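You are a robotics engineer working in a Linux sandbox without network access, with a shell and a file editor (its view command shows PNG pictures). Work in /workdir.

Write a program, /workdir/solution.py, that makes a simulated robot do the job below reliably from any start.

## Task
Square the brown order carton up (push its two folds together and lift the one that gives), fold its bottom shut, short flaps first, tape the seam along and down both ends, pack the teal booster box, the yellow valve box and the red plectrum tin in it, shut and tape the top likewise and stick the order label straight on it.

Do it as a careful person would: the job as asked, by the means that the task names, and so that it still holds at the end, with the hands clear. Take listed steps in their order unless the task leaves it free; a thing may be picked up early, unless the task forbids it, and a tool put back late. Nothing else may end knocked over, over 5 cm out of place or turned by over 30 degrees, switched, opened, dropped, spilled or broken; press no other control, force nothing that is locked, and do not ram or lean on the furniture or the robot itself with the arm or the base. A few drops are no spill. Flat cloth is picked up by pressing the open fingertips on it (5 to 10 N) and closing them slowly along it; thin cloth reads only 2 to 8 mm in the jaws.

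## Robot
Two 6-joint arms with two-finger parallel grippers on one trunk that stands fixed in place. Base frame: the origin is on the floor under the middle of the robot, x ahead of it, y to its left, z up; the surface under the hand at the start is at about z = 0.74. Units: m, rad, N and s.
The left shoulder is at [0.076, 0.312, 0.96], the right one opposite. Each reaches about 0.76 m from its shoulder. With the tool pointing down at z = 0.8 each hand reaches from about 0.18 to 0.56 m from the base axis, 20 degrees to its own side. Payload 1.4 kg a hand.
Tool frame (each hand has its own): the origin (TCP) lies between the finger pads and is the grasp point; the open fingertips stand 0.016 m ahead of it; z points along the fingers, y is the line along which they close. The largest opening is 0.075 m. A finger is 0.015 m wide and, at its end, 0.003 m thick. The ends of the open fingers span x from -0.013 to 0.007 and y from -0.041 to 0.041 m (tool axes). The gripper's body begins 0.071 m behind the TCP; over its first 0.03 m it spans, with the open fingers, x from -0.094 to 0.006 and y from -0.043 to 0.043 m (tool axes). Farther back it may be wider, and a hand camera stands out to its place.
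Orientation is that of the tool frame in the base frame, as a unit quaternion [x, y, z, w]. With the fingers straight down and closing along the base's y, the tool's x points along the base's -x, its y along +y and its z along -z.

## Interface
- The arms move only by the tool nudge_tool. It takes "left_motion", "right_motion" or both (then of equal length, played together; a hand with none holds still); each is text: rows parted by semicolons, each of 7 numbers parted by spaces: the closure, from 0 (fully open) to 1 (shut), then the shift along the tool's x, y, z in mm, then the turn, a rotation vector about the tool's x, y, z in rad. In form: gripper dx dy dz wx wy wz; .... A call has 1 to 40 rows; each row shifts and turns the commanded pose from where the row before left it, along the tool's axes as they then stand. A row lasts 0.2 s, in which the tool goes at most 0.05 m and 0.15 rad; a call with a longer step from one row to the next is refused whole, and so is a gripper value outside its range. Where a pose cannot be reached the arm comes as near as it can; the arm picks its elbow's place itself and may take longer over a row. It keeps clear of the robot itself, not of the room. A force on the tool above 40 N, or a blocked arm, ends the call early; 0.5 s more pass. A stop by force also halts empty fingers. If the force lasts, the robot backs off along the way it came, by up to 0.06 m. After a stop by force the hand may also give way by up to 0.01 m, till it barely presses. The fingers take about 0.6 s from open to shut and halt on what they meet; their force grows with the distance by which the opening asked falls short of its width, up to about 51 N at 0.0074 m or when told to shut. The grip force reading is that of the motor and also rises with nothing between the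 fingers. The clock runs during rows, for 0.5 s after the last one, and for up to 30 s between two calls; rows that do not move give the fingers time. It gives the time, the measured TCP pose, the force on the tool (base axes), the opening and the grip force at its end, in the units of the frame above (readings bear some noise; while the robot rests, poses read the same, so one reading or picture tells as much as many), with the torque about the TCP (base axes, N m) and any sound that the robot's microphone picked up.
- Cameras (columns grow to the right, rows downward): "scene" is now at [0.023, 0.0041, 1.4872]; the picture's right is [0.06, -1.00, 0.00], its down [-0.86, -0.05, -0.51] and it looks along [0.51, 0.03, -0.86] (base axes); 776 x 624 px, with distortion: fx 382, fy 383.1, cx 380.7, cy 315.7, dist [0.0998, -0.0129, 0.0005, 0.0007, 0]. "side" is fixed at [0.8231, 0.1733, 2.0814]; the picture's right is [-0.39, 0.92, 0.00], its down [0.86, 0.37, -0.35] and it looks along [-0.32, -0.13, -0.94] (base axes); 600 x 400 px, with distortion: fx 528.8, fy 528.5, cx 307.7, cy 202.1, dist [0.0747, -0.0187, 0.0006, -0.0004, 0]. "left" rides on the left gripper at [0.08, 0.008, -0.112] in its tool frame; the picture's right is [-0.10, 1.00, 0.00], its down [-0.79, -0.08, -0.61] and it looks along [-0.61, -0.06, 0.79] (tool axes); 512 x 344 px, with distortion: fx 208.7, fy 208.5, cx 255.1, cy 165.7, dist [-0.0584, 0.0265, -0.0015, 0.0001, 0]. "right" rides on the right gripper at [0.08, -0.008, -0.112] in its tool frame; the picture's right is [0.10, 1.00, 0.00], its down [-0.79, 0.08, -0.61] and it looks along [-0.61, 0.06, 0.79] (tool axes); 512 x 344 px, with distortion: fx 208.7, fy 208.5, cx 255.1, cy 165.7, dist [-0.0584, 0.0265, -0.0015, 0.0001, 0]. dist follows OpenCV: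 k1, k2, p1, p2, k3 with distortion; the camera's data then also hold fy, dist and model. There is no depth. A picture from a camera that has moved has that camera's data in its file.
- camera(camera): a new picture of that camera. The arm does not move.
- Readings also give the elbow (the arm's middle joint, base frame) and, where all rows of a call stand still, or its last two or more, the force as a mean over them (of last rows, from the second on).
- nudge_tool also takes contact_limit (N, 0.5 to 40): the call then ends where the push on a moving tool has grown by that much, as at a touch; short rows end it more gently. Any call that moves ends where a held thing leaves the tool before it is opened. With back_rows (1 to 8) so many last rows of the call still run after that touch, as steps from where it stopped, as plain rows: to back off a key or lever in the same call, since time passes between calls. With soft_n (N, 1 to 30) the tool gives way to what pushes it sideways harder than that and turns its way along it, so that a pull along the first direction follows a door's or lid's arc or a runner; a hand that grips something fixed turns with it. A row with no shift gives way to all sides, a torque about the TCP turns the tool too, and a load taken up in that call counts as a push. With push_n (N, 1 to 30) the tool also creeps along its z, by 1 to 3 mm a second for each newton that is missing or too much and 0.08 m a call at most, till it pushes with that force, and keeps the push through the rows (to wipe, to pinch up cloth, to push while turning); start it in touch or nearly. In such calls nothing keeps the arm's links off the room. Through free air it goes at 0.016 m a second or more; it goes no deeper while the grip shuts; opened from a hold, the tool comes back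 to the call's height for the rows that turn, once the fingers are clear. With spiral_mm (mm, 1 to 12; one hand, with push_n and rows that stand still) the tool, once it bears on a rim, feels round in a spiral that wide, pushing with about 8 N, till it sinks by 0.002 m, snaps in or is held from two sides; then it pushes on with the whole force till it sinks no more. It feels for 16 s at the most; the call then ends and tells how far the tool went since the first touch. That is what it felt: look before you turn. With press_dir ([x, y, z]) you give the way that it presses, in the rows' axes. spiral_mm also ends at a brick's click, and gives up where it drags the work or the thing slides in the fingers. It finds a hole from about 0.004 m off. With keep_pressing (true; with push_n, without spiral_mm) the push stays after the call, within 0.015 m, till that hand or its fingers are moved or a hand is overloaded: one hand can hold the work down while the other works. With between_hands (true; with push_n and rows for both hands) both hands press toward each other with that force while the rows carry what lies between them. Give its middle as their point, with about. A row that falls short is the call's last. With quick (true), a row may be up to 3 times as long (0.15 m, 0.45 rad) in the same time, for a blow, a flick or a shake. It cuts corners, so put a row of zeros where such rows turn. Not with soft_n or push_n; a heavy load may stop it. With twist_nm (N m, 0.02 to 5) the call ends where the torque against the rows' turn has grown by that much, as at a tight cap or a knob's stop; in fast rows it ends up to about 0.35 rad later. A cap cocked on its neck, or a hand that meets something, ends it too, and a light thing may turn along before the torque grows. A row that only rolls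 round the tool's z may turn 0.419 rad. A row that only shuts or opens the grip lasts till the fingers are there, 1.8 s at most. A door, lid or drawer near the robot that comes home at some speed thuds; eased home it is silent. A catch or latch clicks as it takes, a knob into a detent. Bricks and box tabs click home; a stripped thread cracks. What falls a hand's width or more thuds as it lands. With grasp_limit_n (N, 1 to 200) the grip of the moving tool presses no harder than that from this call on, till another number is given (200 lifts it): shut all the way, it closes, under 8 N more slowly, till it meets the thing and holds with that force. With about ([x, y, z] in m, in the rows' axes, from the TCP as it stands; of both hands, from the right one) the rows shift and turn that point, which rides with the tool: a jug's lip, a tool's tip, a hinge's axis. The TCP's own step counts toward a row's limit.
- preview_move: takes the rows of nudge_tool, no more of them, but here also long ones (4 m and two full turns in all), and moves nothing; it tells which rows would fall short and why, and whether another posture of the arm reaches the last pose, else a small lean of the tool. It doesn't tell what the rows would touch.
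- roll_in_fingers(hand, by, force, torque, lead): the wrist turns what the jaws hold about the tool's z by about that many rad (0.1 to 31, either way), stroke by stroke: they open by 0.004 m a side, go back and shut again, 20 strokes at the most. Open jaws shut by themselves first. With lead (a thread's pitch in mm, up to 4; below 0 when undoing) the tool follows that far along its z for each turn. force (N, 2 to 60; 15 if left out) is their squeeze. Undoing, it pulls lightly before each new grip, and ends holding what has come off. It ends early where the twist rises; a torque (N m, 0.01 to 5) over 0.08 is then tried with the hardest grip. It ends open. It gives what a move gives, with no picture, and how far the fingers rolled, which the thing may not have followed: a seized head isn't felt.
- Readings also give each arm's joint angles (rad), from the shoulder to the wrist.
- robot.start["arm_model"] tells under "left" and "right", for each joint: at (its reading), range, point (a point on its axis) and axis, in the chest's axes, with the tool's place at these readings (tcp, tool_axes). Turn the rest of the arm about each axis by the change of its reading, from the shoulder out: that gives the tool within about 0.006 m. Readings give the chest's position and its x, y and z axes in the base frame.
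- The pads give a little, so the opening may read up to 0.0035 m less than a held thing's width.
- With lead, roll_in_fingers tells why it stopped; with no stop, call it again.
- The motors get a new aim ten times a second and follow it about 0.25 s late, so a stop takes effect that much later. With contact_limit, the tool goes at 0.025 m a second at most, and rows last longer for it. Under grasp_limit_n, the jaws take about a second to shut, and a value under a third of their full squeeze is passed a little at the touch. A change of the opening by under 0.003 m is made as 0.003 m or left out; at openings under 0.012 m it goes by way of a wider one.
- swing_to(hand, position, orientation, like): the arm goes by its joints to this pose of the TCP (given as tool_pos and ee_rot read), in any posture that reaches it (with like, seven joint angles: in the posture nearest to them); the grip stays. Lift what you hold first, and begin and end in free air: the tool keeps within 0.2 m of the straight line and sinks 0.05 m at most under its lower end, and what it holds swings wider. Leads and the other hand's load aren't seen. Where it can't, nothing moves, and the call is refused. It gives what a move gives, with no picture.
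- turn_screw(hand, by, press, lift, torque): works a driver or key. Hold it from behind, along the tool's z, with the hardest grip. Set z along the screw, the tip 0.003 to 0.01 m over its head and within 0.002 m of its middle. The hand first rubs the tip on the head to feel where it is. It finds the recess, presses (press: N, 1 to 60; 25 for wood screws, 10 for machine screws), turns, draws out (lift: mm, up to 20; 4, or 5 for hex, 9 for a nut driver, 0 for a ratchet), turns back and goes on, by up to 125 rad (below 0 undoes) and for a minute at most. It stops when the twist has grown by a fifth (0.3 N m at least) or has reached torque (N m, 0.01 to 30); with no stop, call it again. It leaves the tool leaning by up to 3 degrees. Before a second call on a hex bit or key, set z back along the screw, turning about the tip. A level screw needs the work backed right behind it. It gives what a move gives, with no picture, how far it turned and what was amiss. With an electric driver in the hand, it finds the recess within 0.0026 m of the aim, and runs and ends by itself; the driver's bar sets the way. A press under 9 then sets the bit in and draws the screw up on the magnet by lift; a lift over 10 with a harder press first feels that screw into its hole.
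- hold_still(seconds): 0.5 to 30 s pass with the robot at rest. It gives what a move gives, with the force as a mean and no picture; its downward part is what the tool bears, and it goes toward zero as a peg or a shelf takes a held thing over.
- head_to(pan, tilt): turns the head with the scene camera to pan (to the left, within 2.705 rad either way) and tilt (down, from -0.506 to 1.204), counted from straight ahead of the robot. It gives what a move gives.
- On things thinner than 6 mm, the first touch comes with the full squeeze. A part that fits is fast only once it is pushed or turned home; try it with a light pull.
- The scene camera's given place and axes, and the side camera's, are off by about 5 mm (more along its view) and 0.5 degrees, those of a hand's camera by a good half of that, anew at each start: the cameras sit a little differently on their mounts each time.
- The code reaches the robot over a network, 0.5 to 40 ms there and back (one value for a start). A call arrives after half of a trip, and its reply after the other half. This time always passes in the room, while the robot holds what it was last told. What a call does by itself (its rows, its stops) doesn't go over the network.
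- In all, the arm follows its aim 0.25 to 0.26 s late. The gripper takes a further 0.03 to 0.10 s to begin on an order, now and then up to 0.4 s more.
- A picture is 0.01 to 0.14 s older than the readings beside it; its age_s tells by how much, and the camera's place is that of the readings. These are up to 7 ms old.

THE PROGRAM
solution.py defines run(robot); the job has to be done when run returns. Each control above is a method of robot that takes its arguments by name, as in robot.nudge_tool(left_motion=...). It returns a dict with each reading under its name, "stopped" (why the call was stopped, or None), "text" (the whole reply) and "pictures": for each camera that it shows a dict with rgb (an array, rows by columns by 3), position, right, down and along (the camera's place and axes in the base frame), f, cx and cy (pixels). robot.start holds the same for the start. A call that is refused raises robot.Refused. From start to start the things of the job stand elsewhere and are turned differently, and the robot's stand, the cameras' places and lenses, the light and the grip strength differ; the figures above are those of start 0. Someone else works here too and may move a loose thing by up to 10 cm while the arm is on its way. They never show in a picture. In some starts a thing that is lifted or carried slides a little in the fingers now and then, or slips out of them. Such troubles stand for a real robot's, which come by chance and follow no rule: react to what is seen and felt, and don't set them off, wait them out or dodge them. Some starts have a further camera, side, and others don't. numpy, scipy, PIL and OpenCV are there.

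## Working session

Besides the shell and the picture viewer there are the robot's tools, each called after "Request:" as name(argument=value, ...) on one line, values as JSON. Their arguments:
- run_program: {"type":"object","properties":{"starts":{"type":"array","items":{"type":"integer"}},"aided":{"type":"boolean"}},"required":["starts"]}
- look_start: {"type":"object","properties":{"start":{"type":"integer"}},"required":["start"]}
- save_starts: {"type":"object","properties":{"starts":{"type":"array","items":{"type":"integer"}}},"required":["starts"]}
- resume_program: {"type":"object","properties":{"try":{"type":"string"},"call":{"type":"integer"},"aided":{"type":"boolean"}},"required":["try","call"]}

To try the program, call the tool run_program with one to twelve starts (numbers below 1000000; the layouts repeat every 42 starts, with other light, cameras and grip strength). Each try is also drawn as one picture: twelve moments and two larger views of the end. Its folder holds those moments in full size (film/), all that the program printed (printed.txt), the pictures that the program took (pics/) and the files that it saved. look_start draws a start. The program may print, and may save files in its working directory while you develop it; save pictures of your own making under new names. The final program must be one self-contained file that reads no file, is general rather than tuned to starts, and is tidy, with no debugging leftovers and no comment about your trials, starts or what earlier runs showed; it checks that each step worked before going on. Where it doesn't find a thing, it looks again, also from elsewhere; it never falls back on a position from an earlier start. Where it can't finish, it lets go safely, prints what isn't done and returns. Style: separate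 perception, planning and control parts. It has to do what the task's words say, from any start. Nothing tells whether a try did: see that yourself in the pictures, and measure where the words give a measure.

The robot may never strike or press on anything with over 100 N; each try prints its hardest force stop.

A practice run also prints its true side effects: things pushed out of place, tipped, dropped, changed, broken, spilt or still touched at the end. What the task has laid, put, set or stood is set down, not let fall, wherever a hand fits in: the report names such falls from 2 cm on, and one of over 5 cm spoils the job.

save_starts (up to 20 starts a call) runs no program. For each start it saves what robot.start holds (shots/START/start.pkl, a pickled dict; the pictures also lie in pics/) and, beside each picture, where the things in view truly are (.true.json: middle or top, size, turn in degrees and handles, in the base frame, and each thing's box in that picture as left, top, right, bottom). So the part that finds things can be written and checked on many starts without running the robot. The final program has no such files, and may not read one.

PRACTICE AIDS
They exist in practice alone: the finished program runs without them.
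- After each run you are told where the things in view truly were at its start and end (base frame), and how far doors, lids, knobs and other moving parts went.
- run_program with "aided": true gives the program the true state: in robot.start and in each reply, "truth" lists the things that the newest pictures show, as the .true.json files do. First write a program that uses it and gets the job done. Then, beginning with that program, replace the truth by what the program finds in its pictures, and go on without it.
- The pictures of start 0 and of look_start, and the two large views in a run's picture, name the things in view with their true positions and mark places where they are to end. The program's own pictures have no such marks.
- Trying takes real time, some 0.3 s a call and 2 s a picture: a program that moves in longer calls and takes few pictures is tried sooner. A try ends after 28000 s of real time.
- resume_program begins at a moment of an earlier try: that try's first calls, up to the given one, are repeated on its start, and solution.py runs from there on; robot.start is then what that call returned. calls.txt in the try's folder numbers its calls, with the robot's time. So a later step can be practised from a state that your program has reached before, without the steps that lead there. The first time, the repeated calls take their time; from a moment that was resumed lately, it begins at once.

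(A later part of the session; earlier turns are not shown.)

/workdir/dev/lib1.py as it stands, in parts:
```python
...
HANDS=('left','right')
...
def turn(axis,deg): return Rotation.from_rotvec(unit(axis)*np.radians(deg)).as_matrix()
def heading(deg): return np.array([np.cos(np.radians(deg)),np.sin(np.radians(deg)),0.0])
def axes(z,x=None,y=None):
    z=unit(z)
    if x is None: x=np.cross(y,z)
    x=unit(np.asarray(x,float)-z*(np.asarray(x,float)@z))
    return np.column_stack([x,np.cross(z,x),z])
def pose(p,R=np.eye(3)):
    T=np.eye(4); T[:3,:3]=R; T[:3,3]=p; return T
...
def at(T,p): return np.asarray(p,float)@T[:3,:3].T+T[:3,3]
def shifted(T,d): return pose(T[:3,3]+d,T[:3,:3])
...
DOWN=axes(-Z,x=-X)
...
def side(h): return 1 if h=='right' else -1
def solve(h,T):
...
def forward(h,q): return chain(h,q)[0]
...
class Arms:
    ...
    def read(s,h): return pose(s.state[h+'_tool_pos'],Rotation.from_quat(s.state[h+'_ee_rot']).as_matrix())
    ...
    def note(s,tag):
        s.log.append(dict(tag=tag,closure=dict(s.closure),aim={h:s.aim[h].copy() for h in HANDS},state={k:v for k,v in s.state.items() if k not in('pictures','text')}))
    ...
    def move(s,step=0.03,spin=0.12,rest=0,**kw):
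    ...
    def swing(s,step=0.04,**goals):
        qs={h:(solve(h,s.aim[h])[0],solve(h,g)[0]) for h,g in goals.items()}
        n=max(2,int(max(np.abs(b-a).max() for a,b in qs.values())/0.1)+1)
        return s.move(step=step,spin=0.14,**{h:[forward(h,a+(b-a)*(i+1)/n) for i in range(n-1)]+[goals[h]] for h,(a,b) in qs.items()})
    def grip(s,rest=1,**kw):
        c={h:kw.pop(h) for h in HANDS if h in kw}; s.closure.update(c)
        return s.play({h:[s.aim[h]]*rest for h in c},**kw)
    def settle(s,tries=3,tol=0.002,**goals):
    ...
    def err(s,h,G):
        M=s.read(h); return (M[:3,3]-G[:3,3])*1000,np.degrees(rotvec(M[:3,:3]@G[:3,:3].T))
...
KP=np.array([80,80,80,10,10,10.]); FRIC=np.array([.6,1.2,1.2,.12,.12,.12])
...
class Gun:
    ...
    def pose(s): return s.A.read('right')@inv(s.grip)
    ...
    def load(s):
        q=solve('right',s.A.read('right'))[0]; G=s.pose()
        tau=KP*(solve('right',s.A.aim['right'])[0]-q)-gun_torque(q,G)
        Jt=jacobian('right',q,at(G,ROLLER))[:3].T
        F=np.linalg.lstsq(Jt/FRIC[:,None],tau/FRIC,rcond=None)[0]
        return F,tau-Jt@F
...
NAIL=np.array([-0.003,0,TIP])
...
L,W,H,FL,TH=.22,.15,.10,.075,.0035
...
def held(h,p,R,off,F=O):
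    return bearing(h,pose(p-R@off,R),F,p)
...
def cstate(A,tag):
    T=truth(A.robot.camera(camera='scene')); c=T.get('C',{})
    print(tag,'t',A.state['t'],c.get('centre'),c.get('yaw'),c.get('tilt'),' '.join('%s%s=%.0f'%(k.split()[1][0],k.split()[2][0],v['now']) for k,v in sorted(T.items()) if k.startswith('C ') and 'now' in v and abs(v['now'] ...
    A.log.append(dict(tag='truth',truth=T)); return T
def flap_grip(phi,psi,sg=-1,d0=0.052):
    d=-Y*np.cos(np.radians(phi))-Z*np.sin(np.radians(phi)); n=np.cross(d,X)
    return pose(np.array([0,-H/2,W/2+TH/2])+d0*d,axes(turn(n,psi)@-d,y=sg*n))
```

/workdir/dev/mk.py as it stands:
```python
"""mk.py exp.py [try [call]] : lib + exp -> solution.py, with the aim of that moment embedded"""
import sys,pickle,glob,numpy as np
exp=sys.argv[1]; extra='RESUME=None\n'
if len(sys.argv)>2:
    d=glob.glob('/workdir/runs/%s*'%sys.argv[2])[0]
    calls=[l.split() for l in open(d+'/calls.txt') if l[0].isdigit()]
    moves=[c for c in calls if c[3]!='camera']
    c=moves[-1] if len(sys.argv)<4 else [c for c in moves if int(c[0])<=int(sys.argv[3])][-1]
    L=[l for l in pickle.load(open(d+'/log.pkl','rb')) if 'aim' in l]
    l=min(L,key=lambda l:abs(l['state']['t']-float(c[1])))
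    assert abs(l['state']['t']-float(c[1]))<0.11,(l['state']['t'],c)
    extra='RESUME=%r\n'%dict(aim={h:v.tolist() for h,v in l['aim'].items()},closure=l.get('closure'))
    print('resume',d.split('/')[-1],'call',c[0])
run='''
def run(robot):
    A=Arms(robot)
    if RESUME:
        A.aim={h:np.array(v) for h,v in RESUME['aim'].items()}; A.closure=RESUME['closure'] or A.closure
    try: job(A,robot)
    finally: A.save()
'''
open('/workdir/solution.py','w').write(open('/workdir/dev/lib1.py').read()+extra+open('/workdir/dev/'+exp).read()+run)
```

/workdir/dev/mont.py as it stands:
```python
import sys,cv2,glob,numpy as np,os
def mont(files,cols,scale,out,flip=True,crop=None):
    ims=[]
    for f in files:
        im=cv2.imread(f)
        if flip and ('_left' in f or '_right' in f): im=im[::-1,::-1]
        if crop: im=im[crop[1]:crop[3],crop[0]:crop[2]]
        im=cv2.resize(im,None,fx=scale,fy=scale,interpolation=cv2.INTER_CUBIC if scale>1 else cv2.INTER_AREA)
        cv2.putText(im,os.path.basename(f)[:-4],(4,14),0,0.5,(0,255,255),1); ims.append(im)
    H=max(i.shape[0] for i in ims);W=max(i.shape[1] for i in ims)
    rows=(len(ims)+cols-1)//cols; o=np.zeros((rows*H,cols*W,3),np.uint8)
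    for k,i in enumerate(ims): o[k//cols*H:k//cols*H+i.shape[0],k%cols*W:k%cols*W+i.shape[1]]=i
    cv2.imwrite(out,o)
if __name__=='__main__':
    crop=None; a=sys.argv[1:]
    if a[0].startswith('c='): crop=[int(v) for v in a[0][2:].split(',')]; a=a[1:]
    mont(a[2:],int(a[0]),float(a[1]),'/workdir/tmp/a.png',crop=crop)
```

```bash
cd /workdir; cat > dev/e17.py <<'E'
def chain2(A,items,**kw): return A.move(left=[i['left'] for i in items],right=[i['right'] for i in items],**kw)
def job(A,robot):
    state=lambda tag: cstate(A,tag)
    x0,y0,yaw=.465,-.022,-88; x1,y1=.41,0; az=-90; psi=58
    def B(s,lift):
        R=turn(Z,yaw+(az-yaw)*s)@turn(X,-90*s)
        return pose([x0+(x1-x0)*s,y0+(y1-y0)*s,.74+np.abs(R[2])@[.114,.125,.0785]+lift],R)
    G=B(0,0)@flap_grip(-25,psi); G[2,3]-=0.012; v=B(0,0)[:3,1]
    A.closure['right']=0
    A.move(right=shifted(A.aim['right'],0.05*Z))
    A.swing(right=shifted(G,-0.07*v+0.06*Z)); A.move(right=[shifted(G,-0.06*v),G],step=0.015)
    A.closure['right']=1
    A.move(right=B(0,0)@flap_grip(-25,psi),step=0.004,rest=2); state('pinch')
    A.move(right=[B(s,0.015)@flap_grip(-25+15*s,psi) for s in np.linspace(0.1,1,10)],step=0.025,spin=0.1); state('turn')
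    G=B(1,-0.006)@flap_grip(-10,psi)
    A.move(right=G,step=0.008); T=state('down')
    A.grip(right=0.5); A.move(right=shifted(G,0.06*Z-0.05*Y),step=0.015); T=state('free')
    t=heading(T['C']['yaw']); n=np.cross(Z,t); C=np.array(T['C']['centre'])+0.0768*n; C[2]=0.9165; print(C)
    def press(phi,p,d=0.055,off=0):
        out={}; p=np.radians(p)
        for h,e in (('left',-1),('right',1)):
            f=np.radians(phi); along=np.cos(f)*Z-np.sin(f)*e*t; o=np.sin(f)*Z+np.cos(f)*e*t
            R=axes(-np.cos(p)*e*t-np.sin(p)*Z,x=e*t)
            out[h]=held(h,C+e*0.11*t+d*along+(TH+off)*o,R,NAIL,-3*o*(off==0))
        return out
    A.closure.update(left=0,right=0)
    P=press(0,50,off=0.03)
    A.swing(**{h:shifted(g,0.06*Z) for h,g in P.items()}); A.move(**P); A.settle(**P); state('ready')
    chain2(A,[press(*a) for a in ((0,50),(25,55))],step=0.008); state('25')
    chain2(A,[press(*a) for a in ((50,58),(75,60))],step=0.01); state('75')
    chain2(A,[press(100,62,d=0.045)],step=0.01); state('100')
    chain2(A,[press(125,65,d=0.04)],step=0.01); state('125'); robot.camera(camera='left'); robot.camera(camera='right')
    robot.hold_still(seconds=8)
    chain2(A,[press(90,60,off=0.02),press(50,55,off=0.05)],step=0.015); state('free')
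E
python3 dev/mk.py e17.py 029 40
```

```text
resume 029_start8 call 40
```

Request:
resume_program(try="029_start8", call=40, aided=true)

```text
start 8: the program ran to its end; ended at 93 s after 31 calls; force stops 0; side effects: none; picture: runs/033_start8/film.png
truly, at the start (base frame, m): brown order carton middle [0.465, 0.09, 0.742], turned -90.0 degrees; teal booster box middle [0.403, 0.35, 0.765], turned -90.0 degrees; brown order carton inside top [0.42, 0.09, 0.818], turned -90.0 degrees; yellow valve box middle [0.486, 0.35, 0.764], turned -90.0 degrees; red plectrum tin middle [0.568, 0.35, 0.755], turned -90.0 degrees; order label middle [0.669, -0.15, 0.815], turned -90.0 degrees; brown order carton back bottom flap middle [0.376, -0.06, 0.751], turned to 0.0 degrees (shut 90.0, open 0.0); brown order carton front bottom flap middle [0.376, 0.09, 0.742], turned to 0.0 degrees (shut 90.0, open 0.0); brown order carton left bottom flap middle [0.38, 0.125, 0.748], turned to 0.0 degrees (shut 90.0, open 0.0); brown order carton back wall middle [0.465, -0.06, 0.751], turned to 178.0 degrees (shut 90.0, open 0.0); order tray middle [0.485, 0.35, 0.746], turned -90.0 degrees; brown order carton left wall middle [0.465, 0.125, 0.748], turned to 2.0 degrees (shut 90.0, open 0.0); brown order carton back top flap middle [0.554, -0.06, 0.751], turned to 0.0 degrees (shut 90.0, open 0.0); brown order carton left top flap middle [0.55, 0.125, 0.748], turned to 0.0 degrees (shut 90.0, open 0.0); brown order carton front top flap middle [0.554, 0.09, 0.742], turned to 0.0 degrees (shut 90.0, open 0.0); red tape gun middle [0.496, -0.3, 0.769], turned 0.0 degrees
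truly, at the end (base frame, m): brown order carton middle [0.341, 0.053, 0.866], turned -89.0 degrees; teal booster box middle [0.403, 0.35, 0.765], turned -90.0 degrees; brown order carton inside top [0.418, 0.055, 0.911], turned -89.0 degrees; yellow valve box middle [0.486, 0.35, 0.764], turned -90.0 degrees; red plectrum tin middle [0.568, 0.35, 0.755], turned -90.0 degrees; order label middle [0.669, -0.15, 0.815], turned -90.0 degrees; brown order carton left bottom flap middle [0.414, 0.13, 0.932], turned to 60.3 degrees (shut 90.0, open 0.0); brown order carton right bottom flap middle [0.42, -0.055, 0.951], turned to 8.0 degrees (shut 90.0, open 0.0); brown order carton front bottom flap middle [0.34, 0.053, 0.955], turned to -1.4 degrees (shut 90.0, open 0.0); brown order carton back bottom flap middle [0.498, 0.049, 0.955], turned to -5.2 degrees (shut 90.0, open 0.0); brown order carton right wall middle [0.42, -0.061, 0.866], turned to 87.1 degrees (shut 90.0, open 0.0); brown order carton left wall middle [0.415, 0.163, 0.866], turned to 87.1 degrees (shut 90.0, open 0.0); brown order carton back wall middle [0.494, 0.049, 0.866], turned to 92.9 degrees (shut 90.0, open 0.0); brown order carton right top flap middle [0.42, -0.061, 0.782], turned to -0.0 degrees (shut 90.0, open 0.0); brown order carton left top flap middle [0.415, 0.162, 0.782], turned to 1.1 degrees (shut 90.0, open 0.0); brown order carton front top flap middle [0.34, 0.053, 0.778], turned to -0.9 degrees (shut 90.0, open 0.0)
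truly, parts that move: brown order carton back bottom flap turns from 90 (shut) to 0 (open) degrees: 0 at the start, -18.5 to 1.5 on the way, -5.2 at the end; brown order carton front bottom flap turns from 90 (shut) to 0 (open) degrees: 0 at the start, -4.6 to 1.1 on the way, -1.4 at the end; brown order carton left bottom flap turns from 90 (shut) to 0 (open) degrees: 0 at the start, 0 to 102.5 on the way, 60.3 at the end; brown order carton back wall turns from 90 (shut) to 0 (open) degrees: 178 at the start, 87.8 to 178 on the way, 92.9 at the end; brown order carton left wall turns from 90 (shut) to 0 (open) degrees: 2 at the start, 2 to 92.2 on the way, 87.1 at the end; brown order carton back top flap turns from 90 (shut) to 0 (open) degrees: 0 at the start, -0.2 to 0 on the way, -0.2 at the end; brown order carton left top flap turns from 90 (shut) to 0 (open) degrees: 0 at the start, 0 to 1.2 on the way, 1.1 at the end; brown order carton front top flap turns from 90 (shut) to 0 (open) degrees: 0 at the start, -0.9 to 1.4 on the way, -0.9 at the end
  ! out of reach right -0.055 [0.132 0.848 0.647 1.591 0.962 0.098]
pinch t 59.8 [0.469, -0.021, 0.744] -89.0 2 bb=-18 lw=92 F [0.2, -0.4, -1.5] [1.0, 1.2, -3.5]
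turn t 64.3 [0.338, 0.001, 0.873] -91.0 91 bb=-8 lw=89 F [-0.2, -0.2, -2.6] [-10.5, -3.0, -3.6]
down t 65.5 [0.335, 0.007, 0.871] -90.0 92 bb=-8 lw=89 F [-0.8, -0.8, -1.5] [6.9, 0.3, 6.2]
free t 69.0 [0.333, 0.003, 0.866] -91.0 90 bb=-5 lw=89 F [-0.3, -0.8, -1.2] [-5.4, -0.2, -3.4]
[0.41  0.002 0.916]
ready t 75.3 [0.333, 0.003, 0.866] -91.0 90 bb=-5 lw=89 F [3.1, -0.5, -1.1] [-6.7, -1.6, -2.9]
25 t 77.6 [0.334, 0.01, 0.866] -87.0 90 bb=-5 lb=27 lw=86 rb=10 F [-5.9, 6.2, -1.4] [-6.5, -6.4, -2.5]
75 t 79.5 [0.336, 0.022, 0.866] -85.0 90 bb=-5 fb=-5 lb=62 lw=85 rb=18 F [-0.2, 7.1, 6.8] [-2.8, -9.4, 5.1]
100 t 80.7 [0.337, 0.023, 0.866] -85.0 90 bb=-5 fb=-4 lb=82 lw=87 rb=20 F [0.4, 2.3, 7.4] [1.7, -5.6, 13.4]
125 t 81.9 [0.338, 0.023, 0.866] -85.0 90 bb=-5 fb=-4 lb=101 lw=88 rb=19 F [0.4, -1.3, 5.9] [2.6, -5.1, 18.9]
free t 93.1 [0.341, 0.053, 0.866] -89.0 90 bb=-5 lb=60 lw=87 rb=8 F [-0.3, -0.8, -2.9] [-0.6, 1.1, -2.7]
```

```bash
cd /workdir; ls runs/033_start8/pics | grep png | tr '\n' ' '; python3 dev/mont.py c=270,170,620,440 3 1.2 $(ls runs/033_start8/pics/*_scene.png | sed -n '5p;6p;7p'); cp tmp/a.png tmp/b.png;  python3 dev/mont.py 2 1.2 runs/033_start8/pics/*_left.png runs/033_start8/pics/*_right.png; python3 -c "
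import cv2,numpy as np
a=cv2.imread('tmp/a.png');b=cv2.imread('tmp/b.png');w=max(a.shape[1],b.shape[1])
cv2.imwrite('tmp/a.png',np.vstack([np.pad(i,((0,0),(0,w-i.shape[1]),(0,0))) for i in (b,a)]))"
```

```text
056_scene.png 058_scene.png 060_scene.png 063_scene.png 070_scene.png 072_scene.png 074_scene.png 076_scene.png 078_scene.png 079_left.png 080_right.png 084_scene.png 
```

View /workdir/tmp/a.png

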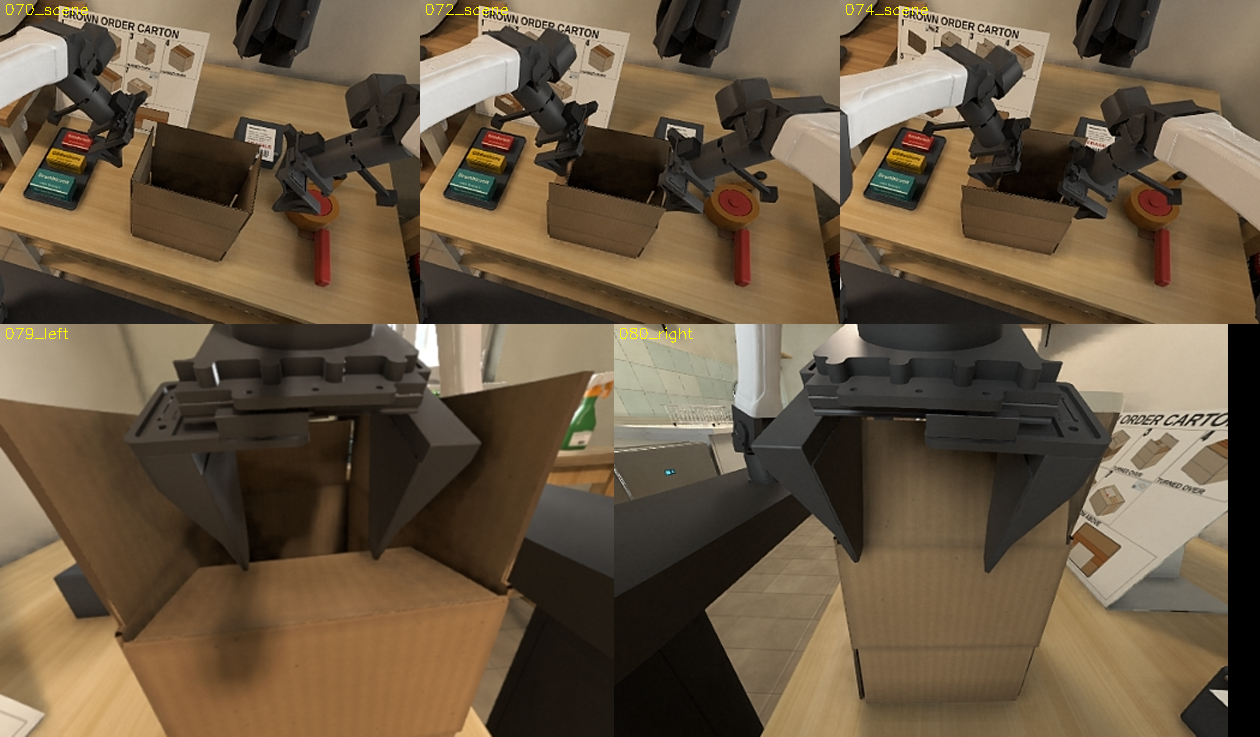

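```bash
cd /workdir; cat > dev/lg.py <<'E'
import pickle,sys,glob,numpy as np
exec(open('/workdir/dev/lib1.py').read())
t0=float(sys.argv[2]) if len(sys.argv)>2 else 0; t1=float(sys.argv[3]) if len(sys.argv)>3 else 1e9
for l in pickle.load(open(glob.glob('/workdir/runs/%s*'%sys.argv[1])[0]+'/log.pkl','rb')):
    if 'aim' in l and t0<=l['state']['t']<=t1:
        s=l['state']; o=[s['t']]
        for h in HANDS:
            P=pose(s[h+'_tool_pos'],Rotation.from_quat(s[h+'_ee_rot']).as_matrix())
            o+=[h[0],at(P,NAIL),((at(l['aim'][h],NAIL)-at(P,NAIL))*1000).round(),((solve(h,l['aim'][h])[0]-solve(h,P)[0])*KP).round(1)]
        print(*o)
E
python3 dev/lg.py 033 69
```

```text
69.0 l [0.449 0.295 0.933] [0. 0. 6.] [-0.1 -0.4 -1.3  0.2 -0.  -0.1] r [ 0.495 -0.037  0.995] [-0.  2. 19.] [  0.4   7.5 -20.3   1.9   0.1   0. ]
72.1 l [0.412 0.15  1.027] [-0. -5.  4.] [ 0.7 -1.5  1.  -0.2 -0.1 -0.2] r [ 0.409 -0.14   1.012] [-1. -2. 19.] [  1.4   3.3 -12.1   1.4   0.5   0.2]
73.0 l [0.406 0.15  0.965] [ 6. -5.  6.] [ 0.5 -1.2  0.1 -0.3 -0.1 -0. ] r [ 0.4   -0.142  0.953] [ 7.  0. 18.] [ 1.2  1.8 -9.2  0.9  0.4  0.2]
73.8 l [0.417 0.145 0.97 ] [ 0. -5.  7.] [ 0.4 -1.2  0.1 -0.1 -0.2 -0.1] r [ 0.413 -0.143  0.969] [ 0.  1. 17.] [  1.6   4.  -12.2   1.4   0.4   0.3]
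74.5 l [0.417 0.144 0.971] [-3. -3.  7.] [ 0.4 -1.5  0.   0.1 -0.1 -0.1] r [ 0.409 -0.142  0.974] [ 0.  1. 15.] [  1.7   5.2 -13.    1.5   0.4   0.3]
75.3 l [0.414 0.144 0.971] [-4. -3.  8.] [ 0.4 -1.6 -0.1  0.1 -0.1 -0.1] r [ 0.407 -0.143  0.971] [ 1.  2. 16.] [  1.8   4.8 -12.6   1.4   0.4   0.3]
77.6 l [0.407 0.094 0.97 ] [  3. -13.  -2.] [ 1.7  2.2 -1.8 -0.2 -0.1  0.3] r [ 0.405 -0.095  0.951] [ 2. 18. 17.] [  2.6   4.5 -11.3   1.   -0.2   0.4]
79.5 l [0.404 0.078 0.942] [  3. -17. -17.] [ 1.9  3.5  1.  -0.7 -0.2  0.2] r [ 0.4   -0.087  0.918] [ 5. 30.  7.] [ 3.3  5.7 -9.7  0.4 -0.4  0.4]
80.7 l [0.408 0.076 0.924] [ -2.  -1. -23.] [ 0.9  3.2  2.1 -0.3  0.2  0. ] r [ 0.403 -0.087  0.912] [  0.  15. -10.] [ 2.6  5.7 -5.   0.2  0.   0.3]
81.9 l [0.409 0.078 0.906] [ -4.  13. -20.] [ 0.2  2.7  1.3  0.1  0.6 -0.1] r [ 0.403 -0.088  0.911] [ -0.   0. -25.] [ 2.2  7.4 -4.   0.4  0.6  0. ]
93.1 l [0.413 0.103 0.98 ] [-2.  1. 13.] [-0.7 -2.  -0.8  0.2 -0.2 -0.2] r [ 0.409 -0.105  0.964] [-1.  4. 29.] [  0.8   2.6 -12.9   1.5  -0.    0. ]
```

```bash
cd /workdir
cat > dev/e18.py <<'E'
def job(A,robot):
    rng=np.random.default_rng(1)
    def rand(h):
        while 1:
            s=side(h); p=np.array([rng.uniform(.3,.5),-s*rng.uniform(.17,.33),rng.uniform(.87,1.05)])
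            R=turn(Z,s*rng.uniform(0,80))@turn(Y,-rng.uniform(10,60))@DOWN@turn(Z,rng.uniform(-60,60))
            if solve(h,pose(p,R))[1]>0.25: return pose(p,R)
    for i in range(14):
        A.swing(**{h:rand(h) for h in HANDS})
        for k in range(2):
            q={h:solve(h,A.aim[h])[0]+rng.choice([-1,1],6)*rng.uniform(0.04,0.06,6) for h in HANDS}
            A.move(step=0.01 if k else 0.04,**{h:forward(h,q[h]) for h in HANDS})
    A.move(right=shifted(A.aim['right'],0.3*X+0.1*Z)); print(A.state['text'][:200])
    for i in range(3):
        G=rand('right'); A.state=robot.swing_to(hand='right',position=list(G[:3,3]),orientation=list(Rotation.from_matrix(G[:3,:3]).as_quat()))
        A.aim['right']=G; A.note('swing'); print(A.state['t'],A.err('right',G),A.state['text'][:80])
        A.move(right=shifted(G,0.03*Z)); print(A.err('right',A.aim['right'])); A.move(right=G); print(A.err('right',G))
E
python3 dev/mk.py e18.py
```

```text
(no output)
```

Request:
run_program(starts=[3,5,8])

```text
start 3: the program ran to its end; ended at 89 s after 52 calls; force stops 0; side effects: none; picture: runs/034_start3/film.png
truly, at the start (base frame, m): brown order carton middle [0.385, 0.058, 0.742], turned -97.0 degrees; teal booster box middle [0.318, 0.26, 0.765], turned -21.0 degrees; brown order carton inside top [0.34, 0.063, 0.818], turned -97.0 degrees; yellow valve box middle [0.348, 0.337, 0.764], turned -21.0 degrees; red plectrum tin middle [0.378, 0.413, 0.755], turned -21.0 degrees; order label middle [0.618, -0.114, 0.815], turned -111.0 degrees; brown order carton back bottom flap middle [0.279, -0.081, 0.751], turned to 0.0 degrees (shut 90.0, open 0.0); brown order carton back wall middle [0.367, -0.091, 0.751], turned to 178.0 degrees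 (shut 90.0, open 0.0); brown order carton front bottom flap middle [0.296, 0.068, 0.742], turned to 0.0 degrees (shut 90.0, open 0.0); brown order carton left bottom flap middle [0.304, 0.102, 0.748], turned to 0.0 degrees (shut 90.0, open 0.0); brown order carton left wall middle [0.389, 0.093, 0.748], turned to 2.0 degrees (shut 90.0, open 0.0); order tray middle [0.348, 0.336, 0.746], turned -21.0 degrees; brown order carton back top flap middle [0.456, -0.101, 0.751], turned to 0.0 degrees (shut 90.0, open 0.0); brown order carton front top flap middle [0.473, 0.048, 0.742], turned to 0.0 degrees (shut 90.0, open 0.0); brown order carton left top flap middle [0.473, 0.083, 0.748], turned to 0.0 degrees (shut 90.0, open 0.0); red tape gun middle [0.446, -0.3, 0.769], turned 0.0 degrees
truly, at the end (base frame, m): brown order carton middle [0.385, 0.058, 0.742], turned -97.0 degrees; teal booster box middle [0.318, 0.26, 0.765], turned -21.0 degrees; brown order carton inside top [0.34, 0.063, 0.818], turned -97.0 degrees; yellow valve box middle [0.348, 0.337, 0.764], turned -21.0 degrees; red plectrum tin middle [0.378, 0.413, 0.755], turned -21.0 degrees; order label middle [0.618, -0.114, 0.815], turned -111.0 degrees; brown order carton left bottom flap middle [0.304, 0.102, 0.748], turned to 0.0 degrees (shut 90.0, open 0.0); order tray middle [0.348, 0.336, 0.746], turned -21.0 degrees; brown order carton front bottom flap middle [0.296, 0.068, 0.742], turned to 0.0 degrees (shut 90.0, open 0.0); brown order carton left wall middle [0.389, 0.093, 0.748], turned to 2.0 degrees (shut 90.0, open 0.0); brown order carton left top flap middle [0.473, 0.083, 0.748], turned to 0.0 degrees (shut 90.0, open 0.0); brown order carton front top flap middle [0.473, 0.048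, 0.742], turned to 0.0 degrees (shut 90.0, open 0.0); red tape gun middle [0.446, -0.3, 0.769], turned 0.0 degrees; brown order carton back wall middle [0.367, -0.091, 0.751], turned to 178.0 degrees (shut 90.0, open 0.0); brown order carton back top flap middle [0.456, -0.101, 0.751], turned to 0.0 degrees (shut 90.0, open 0.0); brown order carton back bottom flap middle [0.279, -0.081, 0.751], turned to 0.0 degrees (shut 90.0, open 0.0)
truly, parts that move: brown order carton back bottom flap turns from 90 (shut) to 0 (open) degrees: 0 at the start, 0 to 0 on the way, 0 at the end; brown order carton back wall turns from 90 (shut) to 0 (open) degrees: 178 at the start, 178 to 178 on the way, 178 at the end; brown order carton front bottom flap turns from 90 (shut) to 0 (open) degrees: 0 at the start, 0 to 0 on the way, 0 at the end; brown order carton left bottom flap turns from 90 (shut) to 0 (open) degrees: 0 at the start, 0 to 0 on the way, 0 at the end; brown order carton left wall turns from 90 (shut) to 0 (open) degrees: 2 at the start, 2 to 2 on the way, 2 at the end; brown order carton back top flap turns from 90 (shut) to 0 (open) degrees: 0 at the start, 0 to 0 on the way, 0 at the end; brown order carton front top flap turns from 90 (shut) to 0 (open) degrees: 0 at the start, 0 to 0 on the way, 0 at the end; brown order carton left top flap turns from 90 (shut) to 0 (open) degrees: 0 at the start, 0 to 0 on the way, 0 at the end
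  ! out of reach right -1.542 [ 0.128  1.096  0.244  1.762  1.496 -0.334]
t: 80.5
left_tool_pos: [0.2963, 0.2137, 0.8539]
left_ee_rot: [0.705, 0.581, -0.039, 0.405]
left_wrist_force: [3.2, 1.0, 0.8]
left_moment: [0.09, 0.11, 0.06]
left_width: 0.075
left_grasp_force: 0.0
lef
82.0 (array([-5.239, -3.895, -7.64 ]), array([-1.457,  4.323, -2.071])) t: 82.0
left_tool_pos: [0.2959, 0.2135, 0.8539]
left_ee_rot: [0.706, 0.58, -0.04
(array([ 1.161, -0.795, -9.54 ]), array([-0.672,  0.848, -0.519]))
(array([-2.139, -0.795,  1.06 ]), array([-0.76 ,  1.265, -0.26 ]))
85.4 (array([-0.938,  3.633,  6.841]), array([ 0.662, -0.477,  4.208])) t: 85.4
left_tool_pos: [0.2957, 0.2135, 0.8537]
left_ee_rot: [0.706, 0.58, -0.04
(array([ 1.562,  2.333, -8.159]), array([0.236, 0.089, 0.887]))
(array([-1.238,  2.433,  6.041]), array([0.25 , 0.449, 0.891]))
88.0 (array([-0.146,  0.098,  7.098]), array([ 2.256,  0.623, -3.367])) t: 88.0
left_tool_pos: [0.2955, 0.2135, 0.8536]
left_ee_rot: [0.706, 0.581, -0.0
(array([ 4.154, -1.202,  1.298]), array([ 0.278, -1.517, -0.533]))
(array([-3.946, -3.302, -2.002]), array([-0.393,  1.554, -0.706]))

start 5: the program ran to its end; ended at 89 s after 52 calls; force stops 0; side effects: none; picture: runs/034_start5/film.png
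truly, at the start (base frame, m): brown order carton middle [0.485, 0.036, 0.742], turned -120.0 degrees; teal booster box middle [0.56, 0.342, 0.765], turned 95.0 degrees; brown order carton inside top [0.446, 0.058, 0.818], turned -120.0 degrees; yellow valve box middle [0.477, 0.335, 0.764], turned 95.0 degrees; red plectrum tin middle [0.395, 0.328, 0.755], turned 95.0 degrees; order label middle [0.651, -0.176, 0.815], turned -87.0 degrees; brown order carton back bottom flap middle [0.333, -0.049, 0.751], turned to 0.0 degrees (shut 90.0, open 0.0); brown order carton back wall middle [0.41, -0.094, 0.751], turned to 178.0 degrees (shut 90.0, open 0.0); brown order carton back top flap middle [0.487, -0.138, 0.751], turned to 0.0 degrees (shut 90.0, open 0.0); brown order carton front bottom flap middle [0.408, 0.081, 0.742], turned to 0.0 degrees (shut 90.0, open 0.0); kitchen scale tare button middle [0.544, 0.595, 0.899], slid to -0.0 (shut 0.0, open 0.002); brown order carton left bottom flap middle [0.429, 0.109, 0.748], turned to 0.0 degrees (shut 90.0, open 0.0); brown order carton left wall middle [0.502, 0.067, 0.748], turned to 2.0 degrees (shut 90.0, open 0.0); brown order carton front top flap middle [0.562, -0.008, 0.742], turned to 0.0 degrees (shut 90.0, open 0.0); brown order carton left top flap middle [0.576, 0.024, 0.748], turned to 0.0 degrees (shut 90.0, open 0.0); kitchen scale middle [0.63, 0.65, 0.889], turned -90.0 degrees
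truly, at the end (base frame, m): brown order carton middle [0.485, 0.036, 0.742], turned -120.0 degrees; teal booster box middle [0.56, 0.342, 0.765], turned 95.0 degrees; brown order carton inside top [0.446, 0.058, 0.818], turned -120.0 degrees; yellow valve box middle [0.477, 0.335, 0.764], turned 95.0 degrees; red plectrum tin middle [0.395, 0.328, 0.755], turned 95.0 degrees; order label middle [0.651, -0.176, 0.815], turned -87.0 degrees; brown order carton left bottom flap middle [0.429, 0.109, 0.748], turned to 0.0 degrees (shut 90.0, open 0.0); brown order carton front bottom flap middle [0.408, 0.081, 0.742], turned to 0.0 degrees (shut 90.0, open 0.0); order tray middle [0.478, 0.335, 0.746], turned 95.0 degrees; brown order carton left wall middle [0.502, 0.067, 0.748], turned to 2.0 degrees (shut 90.0, open 0.0); brown order carton back bottom flap middle [0.333, -0.049, 0.751], turned to 0.0 degrees (shut 90.0, open 0.0); brown order carton back wall middle [0.41, -0.094, 0.751], turned to 178.0 degrees (shut 90.0, open 0.0); brown order carton back top flap middle [0.487, -0.138, 0.751], turned to 0.0 degrees (shut 90.0, open 0.0); red tape gun middle [0.51, -0.327, 0.769], turned -2.0 degrees; brown order carton left top flap middle [0.576, 0.024, 0.748], turned to 0.0 degrees (shut 90.0, open 0.0); brown order carton front top flap middle [0.562, -0.008, 0.742], turned to 0.0 degrees (shut 90.0, open 0.0)
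truly, parts that move: brown order carton back bottom flap turns from 90 (shut) to 0 (open) degrees: 0 at the start, 0 to 0 on the way, 0 at the end; brown order carton back wall turns from 90 (shut) to 0 (open) degrees: 178 at the start, 178 to 178 on the way, 178 at the end; brown order carton back top flap turns from 90 (shut) to 0 (open) degrees: 0 at the start, 0 to 0 on the way, 0 at the end; brown order carton front bottom flap turns from 90 (shut) to 0 (open) degrees: 0 at the start, 0 to 0 on the way, 0 at the end; kitchen scale tare button slides from 0 (shut) to 2 (open) mm: -0 at the start, -0 to -0 on the way, -0 at the end; brown order carton left bottom flap turns from 90 (shut) to 0 (open) degrees: 0 at the start, 0 to 0 on the way, 0 at the end; brown order carton left wall turns from 90 (shut) to 0 (open) degrees: 2 at the start, 2 to 2 on the way, 2 at the end; brown order carton front top flap turns from 90 (shut) to 0 (open) degrees: 0 at the start, 0 to 0 on the way, 0 at the end
  ! out of reach right -1.542 [ 0.128  1.096  0.244  1.762  1.496 -0.334]
t: 80.4
left_tool_pos: [0.2967, 0.2152, 0.8527]
left_ee_rot: [0.708, 0.58, -0.036, 0.402]
left_wrist_force: [4.0, 2.1, 0.7]
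left_moment: [0.13, 0.05, -0.05]
left_width: 0.0752
left_grasp_force: 0.0
le
81.8 (array([-5.339, -2.895, -7.04 ]), array([-1.779,  4.128, -2.117])) t: 81.8
left_tool_pos: [0.2966, 0.215, 0.8527]
left_ee_rot: [0.708, 0.579, -0.03
(array([ 2.861, -0.195, -9.74 ]), array([-0.885,  0.748, -0.331]))
(array([-1.539,  0.005, -1.64 ]), array([-0.919,  1.5  , -0.189]))
85.3 (array([-0.538,  3.733,  6.241]), array([ 0.836, -0.561,  4.59 ])) t: 85.3
left_tool_pos: [0.2964, 0.2149, 0.8525]
left_ee_rot: [0.708, 0.579, -0.0
(array([ 0.162,  3.233, -6.759]), array([0.649, 0.289, 1.189]))
(array([-2.438,  3.433,  5.341]), array([0.599, 0.43 , 1.036]))
87.9 (array([-0.746, -0.502,  6.798]), array([ 2.502,  0.34 , -3.673])) t: 87.9
left_tool_pos: [0.2962, 0.2148, 0.8524]
left_ee_rot: [0.708, 0.579, -0.0
(array([ 4.554, -1.202,  3.998]), array([ 0.436, -1.736, -0.981]))
(array([-6.946, -3.302, -3.302]), array([-0.4  ,  2.228, -0.949]))

start 8: the program ran to its end; ended at 90 s after 52 calls; force stops 0; side effects: none; picture: runs/034_start8/film.png
truly, at the start (base frame, m): brown order carton middle [0.465, 0.09, 0.742], turned -90.0 degrees; teal booster box middle [0.403, 0.35, 0.765], turned -90.0 degrees; brown order carton inside top [0.42, 0.09, 0.818], turned -90.0 degrees; yellow valve box middle [0.486, 0.35, 0.764], turned -90.0 degrees; red plectrum tin middle [0.568, 0.35, 0.755], turned -90.0 degrees; order label middle [0.669, -0.15, 0.815], turned -90.0 degrees; brown order carton back bottom flap middle [0.376, -0.06, 0.751], turned to 0.0 degrees (shut 90.0, open 0.0); brown order carton front bottom flap middle [0.376, 0.09, 0.742], turned to 0.0 degrees (shut 90.0, open 0.0); brown order carton left bottom flap middle [0.38, 0.125, 0.748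], turned to 0.0 degrees (shut 90.0, open 0.0); brown order carton back wall middle [0.465, -0.06, 0.751], turned to 178.0 degrees (shut 90.0, open 0.0); order tray middle [0.485, 0.35, 0.746], turned -90.0 degrees; brown order carton left wall middle [0.465, 0.125, 0.748], turned to 2.0 degrees (shut 90.0, open 0.0); brown order carton back top flap middle [0.554, -0.06, 0.751], turned to 0.0 degrees (shut 90.0, open 0.0); brown order carton left top flap middle [0.55, 0.125, 0.748], turned to 0.0 degrees (shut 90.0, open 0.0); brown order carton front top flap middle [0.554, 0.09, 0.742], turned to 0.0 degrees (shut 90.0, open 0.0); red tape gun middle [0.496, -0.3, 0.769], turned 0.0 degrees
truly, at the end (base frame, m): brown order carton middle [0.465, 0.09, 0.742], turned -90.0 degrees; teal booster box middle [0.403, 0.35, 0.765], turned -90.0 degrees; brown order carton inside top [0.42, 0.09, 0.818], turned -90.0 degrees; yellow valve box middle [0.486, 0.35, 0.764], turned -90.0 degrees; red plectrum tin middle [0.568, 0.35, 0.755], turned -90.0 degrees; order label middle [0.669, -0.15, 0.815], turned -90.0 degrees; brown order carton left bottom flap middle [0.38, 0.125, 0.748], turned to 0.0 degrees (shut 90.0, open 0.0); brown order carton front bottom flap middle [0.376, 0.09, 0.742], turned to 0.0 degrees (shut 90.0, open 0.0); brown order carton left wall middle [0.465, 0.125, 0.748], turned to 2.0 degrees (shut 90.0, open 0.0); order tray middle [0.485, 0.35, 0.746], turned -90.0 degrees; red tape gun middle [0.496, -0.3, 0.769], turned 0.0 degrees; brown order carton left top flap middle [0.55, 0.125, 0.748], turned to 0.0 degrees (shut 90.0, open 0.0); brown order carton back bottom flap middle [0.376, -0.06, 0.751], turned to 0.0 degrees (shut 90.0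, open 0.0); brown order carton right wall middle [0.465, -0.095, 0.744], turned to 2.0 degrees (shut 90.0, open 0.0); brown order carton front top flap middle [0.554, 0.09, 0.742], turned to 0.0 degrees (shut 90.0, open 0.0); brown order carton back wall middle [0.465, -0.06, 0.751], turned to 178.0 degrees (shut 90.0, open 0.0)
truly, parts that move: brown order carton back bottom flap turns from 90 (shut) to 0 (open) degrees: 0 at the start, 0 to 0 on the way, 0 at the end; brown order carton front bottom flap turns from 90 (shut) to 0 (open) degrees: 0 at the start, 0 to 0 on the way, 0 at the end; brown order carton left bottom flap turns from 90 (shut) to 0 (open) degrees: 0 at the start, 0 to 0 on the way, 0 at the end; brown order carton back wall turns from 90 (shut) to 0 (open) degrees: 178 at the start, 178 to 178 on the way, 178 at the end; brown order carton left wall turns from 90 (shut) to 0 (open) degrees: 2 at the start, 2 to 2 on the way, 2 at the end; brown order carton back top flap turns from 90 (shut) to 0 (open) degrees: 0 at the start, 0 to 0 on the way, 0 at the end; brown order carton left top flap turns from 90 (shut) to 0 (open) degrees: 0 at the start, 0 to 0 on the way, 0 at the end; brown order carton front top flap turns from 90 (shut) to 0 (open) degrees: 0 at the start, 0 to 0 on the way, 0 at the end
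  ! out of reach right -1.542 [ 0.128  1.096  0.244  1.762  1.496 -0.334]
t: 80.7
left_tool_pos: [0.2974, 0.2139, 0.8547]
left_ee_rot: [0.706, 0.58, -0.039, 0.404]
left_wrist_force: [3.8, 2.2, 0.2]
left_moment: [0.14, 0.06, 0.03]
left_width: 0.075
left_grasp_force: 0.0
left
82.2 (array([-4.839, -3.695, -7.44 ]), array([-1.561,  4.325, -1.905])) t: 82.2
left_tool_pos: [0.2973, 0.2137, 0.8546]
left_ee_rot: [0.706, 0.58, -0.03
(array([  0.361,  -0.295, -10.24 ]), array([-0.608,  1.382, -0.091]))
(array([-1.539, -0.495, -1.04 ]), array([-0.703,  1.135, -0.134]))
85.8 (array([-1.138,  3.533,  6.241]), array([ 0.728, -0.624,  4.213])) t: 85.8
left_tool_pos: [0.297, 0.2136, 0.8544]
left_ee_rot: [0.706, 0.58, -0.04,
(array([-1.338,  2.333, -8.159]), array([0.423, 0.262, 0.908]))
(array([-5.538,  2.233,  6.541]), array([0.474, 0.373, 0.806]))
88.3 (array([-0.746, -0.402,  7.298]), array([ 2.318,  0.249, -3.486])) t: 88.3
left_tool_pos: [0.2965, 0.2137, 0.8542]
left_ee_rot: [0.706, 0.58, -0.04
(array([ 3.154, -1.302, -0.802]), array([ 0.23 , -1.402, -0.809]))
(array([-6.046, -3.702, -2.802]), array([-0.487,  1.665, -0.883]))
```

```bash
cd /workdir; cat > dev/fric.py <<'E'
import pickle,glob,numpy as np
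exec(open('/workdir/dev/lib1.py').read())
for d in sorted(glob.glob('/workdir/runs/034*')):
    Lg=[l for l in pickle.load(open(d+'/log.pkl','rb')) if 'aim' in l][:42]
    for h in HANDS:
        qa=np.array([solve(h,l['aim'][h])[0] for l in Lg]); q=np.array([solve(h,pose(l['state'][h+'_tool_pos'],Rotation.from_quat(l['state'][h+'_ee_rot']).as_matrix()))[0] for l in Lg])
        qj=np.array([np.delete(l['state'][h+'_joint angles'],2) for l in Lg])
        e=(qa-q)[1:]; sg=np.sign(np.diff(qa,axis=0)); idx=np.arange(1,len(Lg)); q=q[1:]
        out=[]
        for kind in (0,1,2):
            k=idx%3==kind; o=[]
            for j in range(6):
                M=np.column_stack([sg[k,j],np.ones(k.sum())]); c=np.linalg.lstsq(M,e[k,j],rcond=None)[0]; r=e[k,j]-M@c
                o.append('%5.1f %5.1f (%4.1f)'%(c[0]*1000,c[1]*1000,r.std()*1000))
            print(d[-6:],h[0],['swing','fast','slow'][kind][:4],' | '.join(o))
    print('ik vs joints',np.abs(qj[1:]-q).max(0))
E
python3 dev/fric.py
```

```text
start3 l swin   3.5   2.6 ( 3.7) |  16.5   0.8 ( 5.3) |  16.0  -3.1 ( 5.6) |  21.4  -4.2 (10.0) |  14.7  -1.8 ( 5.4) |  19.7   1.6 (10.0)
start3 l fast   5.0   2.7 ( 3.4) |  17.5  -0.6 ( 5.6) |  14.9  -3.5 ( 5.3) |  17.3  -2.2 ( 6.4) |  13.4  -0.1 ( 3.1) |  13.2   2.0 ( 5.1)
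start3 l slow   4.0   1.9 ( 2.1) |  16.6   0.8 ( 7.8) |  15.6  -2.7 ( 6.1) |  15.1  -2.0 ( 6.1) |  14.7  -1.6 ( 2.6) |   8.2   0.7 ( 4.2)
start3 r swin   2.9   1.8 ( 4.6) |  13.7   2.1 ( 4.4) |  15.9  -5.4 ( 5.0) |  23.4  -3.3 (10.2) |  15.0  -1.3 ( 8.0) |  19.3  -2.3 ( 8.8)
start3 r fast   4.7  -0.0 ( 4.9) |  14.8  -4.1 ( 5.9) |  12.2  -5.8 ( 4.3) |  14.9   3.6 ( 6.2) |  14.0  -2.2 ( 5.1) |  14.8  -0.4 ( 5.0)
start3 r slow   3.5  -0.9 ( 3.1) |  16.2  -1.4 ( 4.2) |  14.6  -2.1 ( 3.8) |  15.8   1.2 ( 4.8) |  12.1  -0.9 ( 3.9) |  11.5   0.6 ( 3.0)
ik vs joints [0.002 0.002 0.002 0.003 0.002 0.003]
start5 l swin   7.2   1.0 ( 2.6) |  14.6   1.3 ( 4.9) |  16.7  -2.5 ( 4.8) |  16.8  -7.2 ( 9.8) |  19.4  -3.9 ( 4.8) |  19.1   0.9 (10.2)
start5 l fast   5.3   0.8 ( 3.1) |  13.9  -3.9 ( 3.8) |  13.6  -1.2 ( 2.3) |  12.6  -3.5 ( 4.5) |  15.7  -1.7 ( 2.8) |  13.7   1.3 ( 3.9)
start5 l slow   6.7   2.6 ( 3.0) |  15.2  -2.5 ( 5.3) |  13.3  -1.4 ( 3.6) |  13.1  -4.1 ( 5.4) |  16.2  -1.4 ( 3.1) |  14.2   3.6 ( 3.4)
start5 r swin   6.7  -0.3 ( 3.3) |  16.7  -1.8 ( 6.6) |  18.7  -1.8 (10.2) |  23.9  -5.7 ( 9.5) |  15.9  -1.4 ( 5.0) |  20.8  -1.9 ( 8.2)
start5 r fast   6.5  -0.2 ( 3.6) |  12.0  -7.7 ( 5.1) |  16.5  -1.5 ( 7.5) |  17.6  -0.0 ( 6.7) |  16.1  -1.5 ( 3.8) |  14.8   0.4 ( 3.5)
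start5 r slow   6.6   1.7 ( 2.5) |  16.1  -3.3 ( 6.4) |  15.5  -2.3 ( 4.8) |  14.1   1.8 ( 3.8) |  14.5   1.5 ( 2.7) |  12.5   1.6 ( 3.0)
ik vs joints [0.002 0.002 0.002 0.003 0.003 0.002]
start8 l swin   7.8  -1.4 ( 2.0) |  15.1   1.9 ( 4.8) |  16.8  -5.2 ( 4.1) |  21.4  -1.0 ( 9.2) |  16.0  -4.1 ( 5.2) |  17.0  -1.8 ( 8.2)
start8 l fast   7.5  -1.0 ( 2.4) |  14.7  -3.5 ( 4.5) |  13.4  -3.9 ( 3.9) |  19.6  -0.5 ( 6.4) |  15.1  -0.4 ( 3.3) |  12.0   0.9 ( 4.0)
start8 l slow   7.2   1.0 ( 1.8) |  16.9   0.1 ( 5.6) |  14.7  -4.2 ( 3.1) |  16.3  -0.4 ( 3.7) |  13.7  -0.6 ( 3.0) |  11.7   2.8 ( 4.3)
start8 r swin   4.3  -0.7 ( 3.9) |  14.1  -0.2 ( 4.4) |  15.8  -5.2 ( 2.8) |  18.6  -0.1 ( 9.7) |  16.9  -2.2 ( 7.0) |  18.8  -3.7 ( 9.9)
start8 r fast   5.0  -0.6 ( 3.2) |  16.9  -5.3 ( 5.3) |  11.7  -4.3 ( 6.0) |  15.5   1.2 ( 5.4) |  17.2  -0.9 ( 3.2) |  11.4  -1.2 ( 1.8)
start8 r slow   4.8   0.9 ( 2.2) |  14.8  -1.2 ( 4.0) |  13.8  -2.5 ( 4.1) |  13.9   1.0 ( 3.5) |  13.2   0.5 ( 2.3) |  10.4  -0.1 ( 2.2)
ik vs joints [0.003 0.002 0.003 0.003 0.003 0.002]
```

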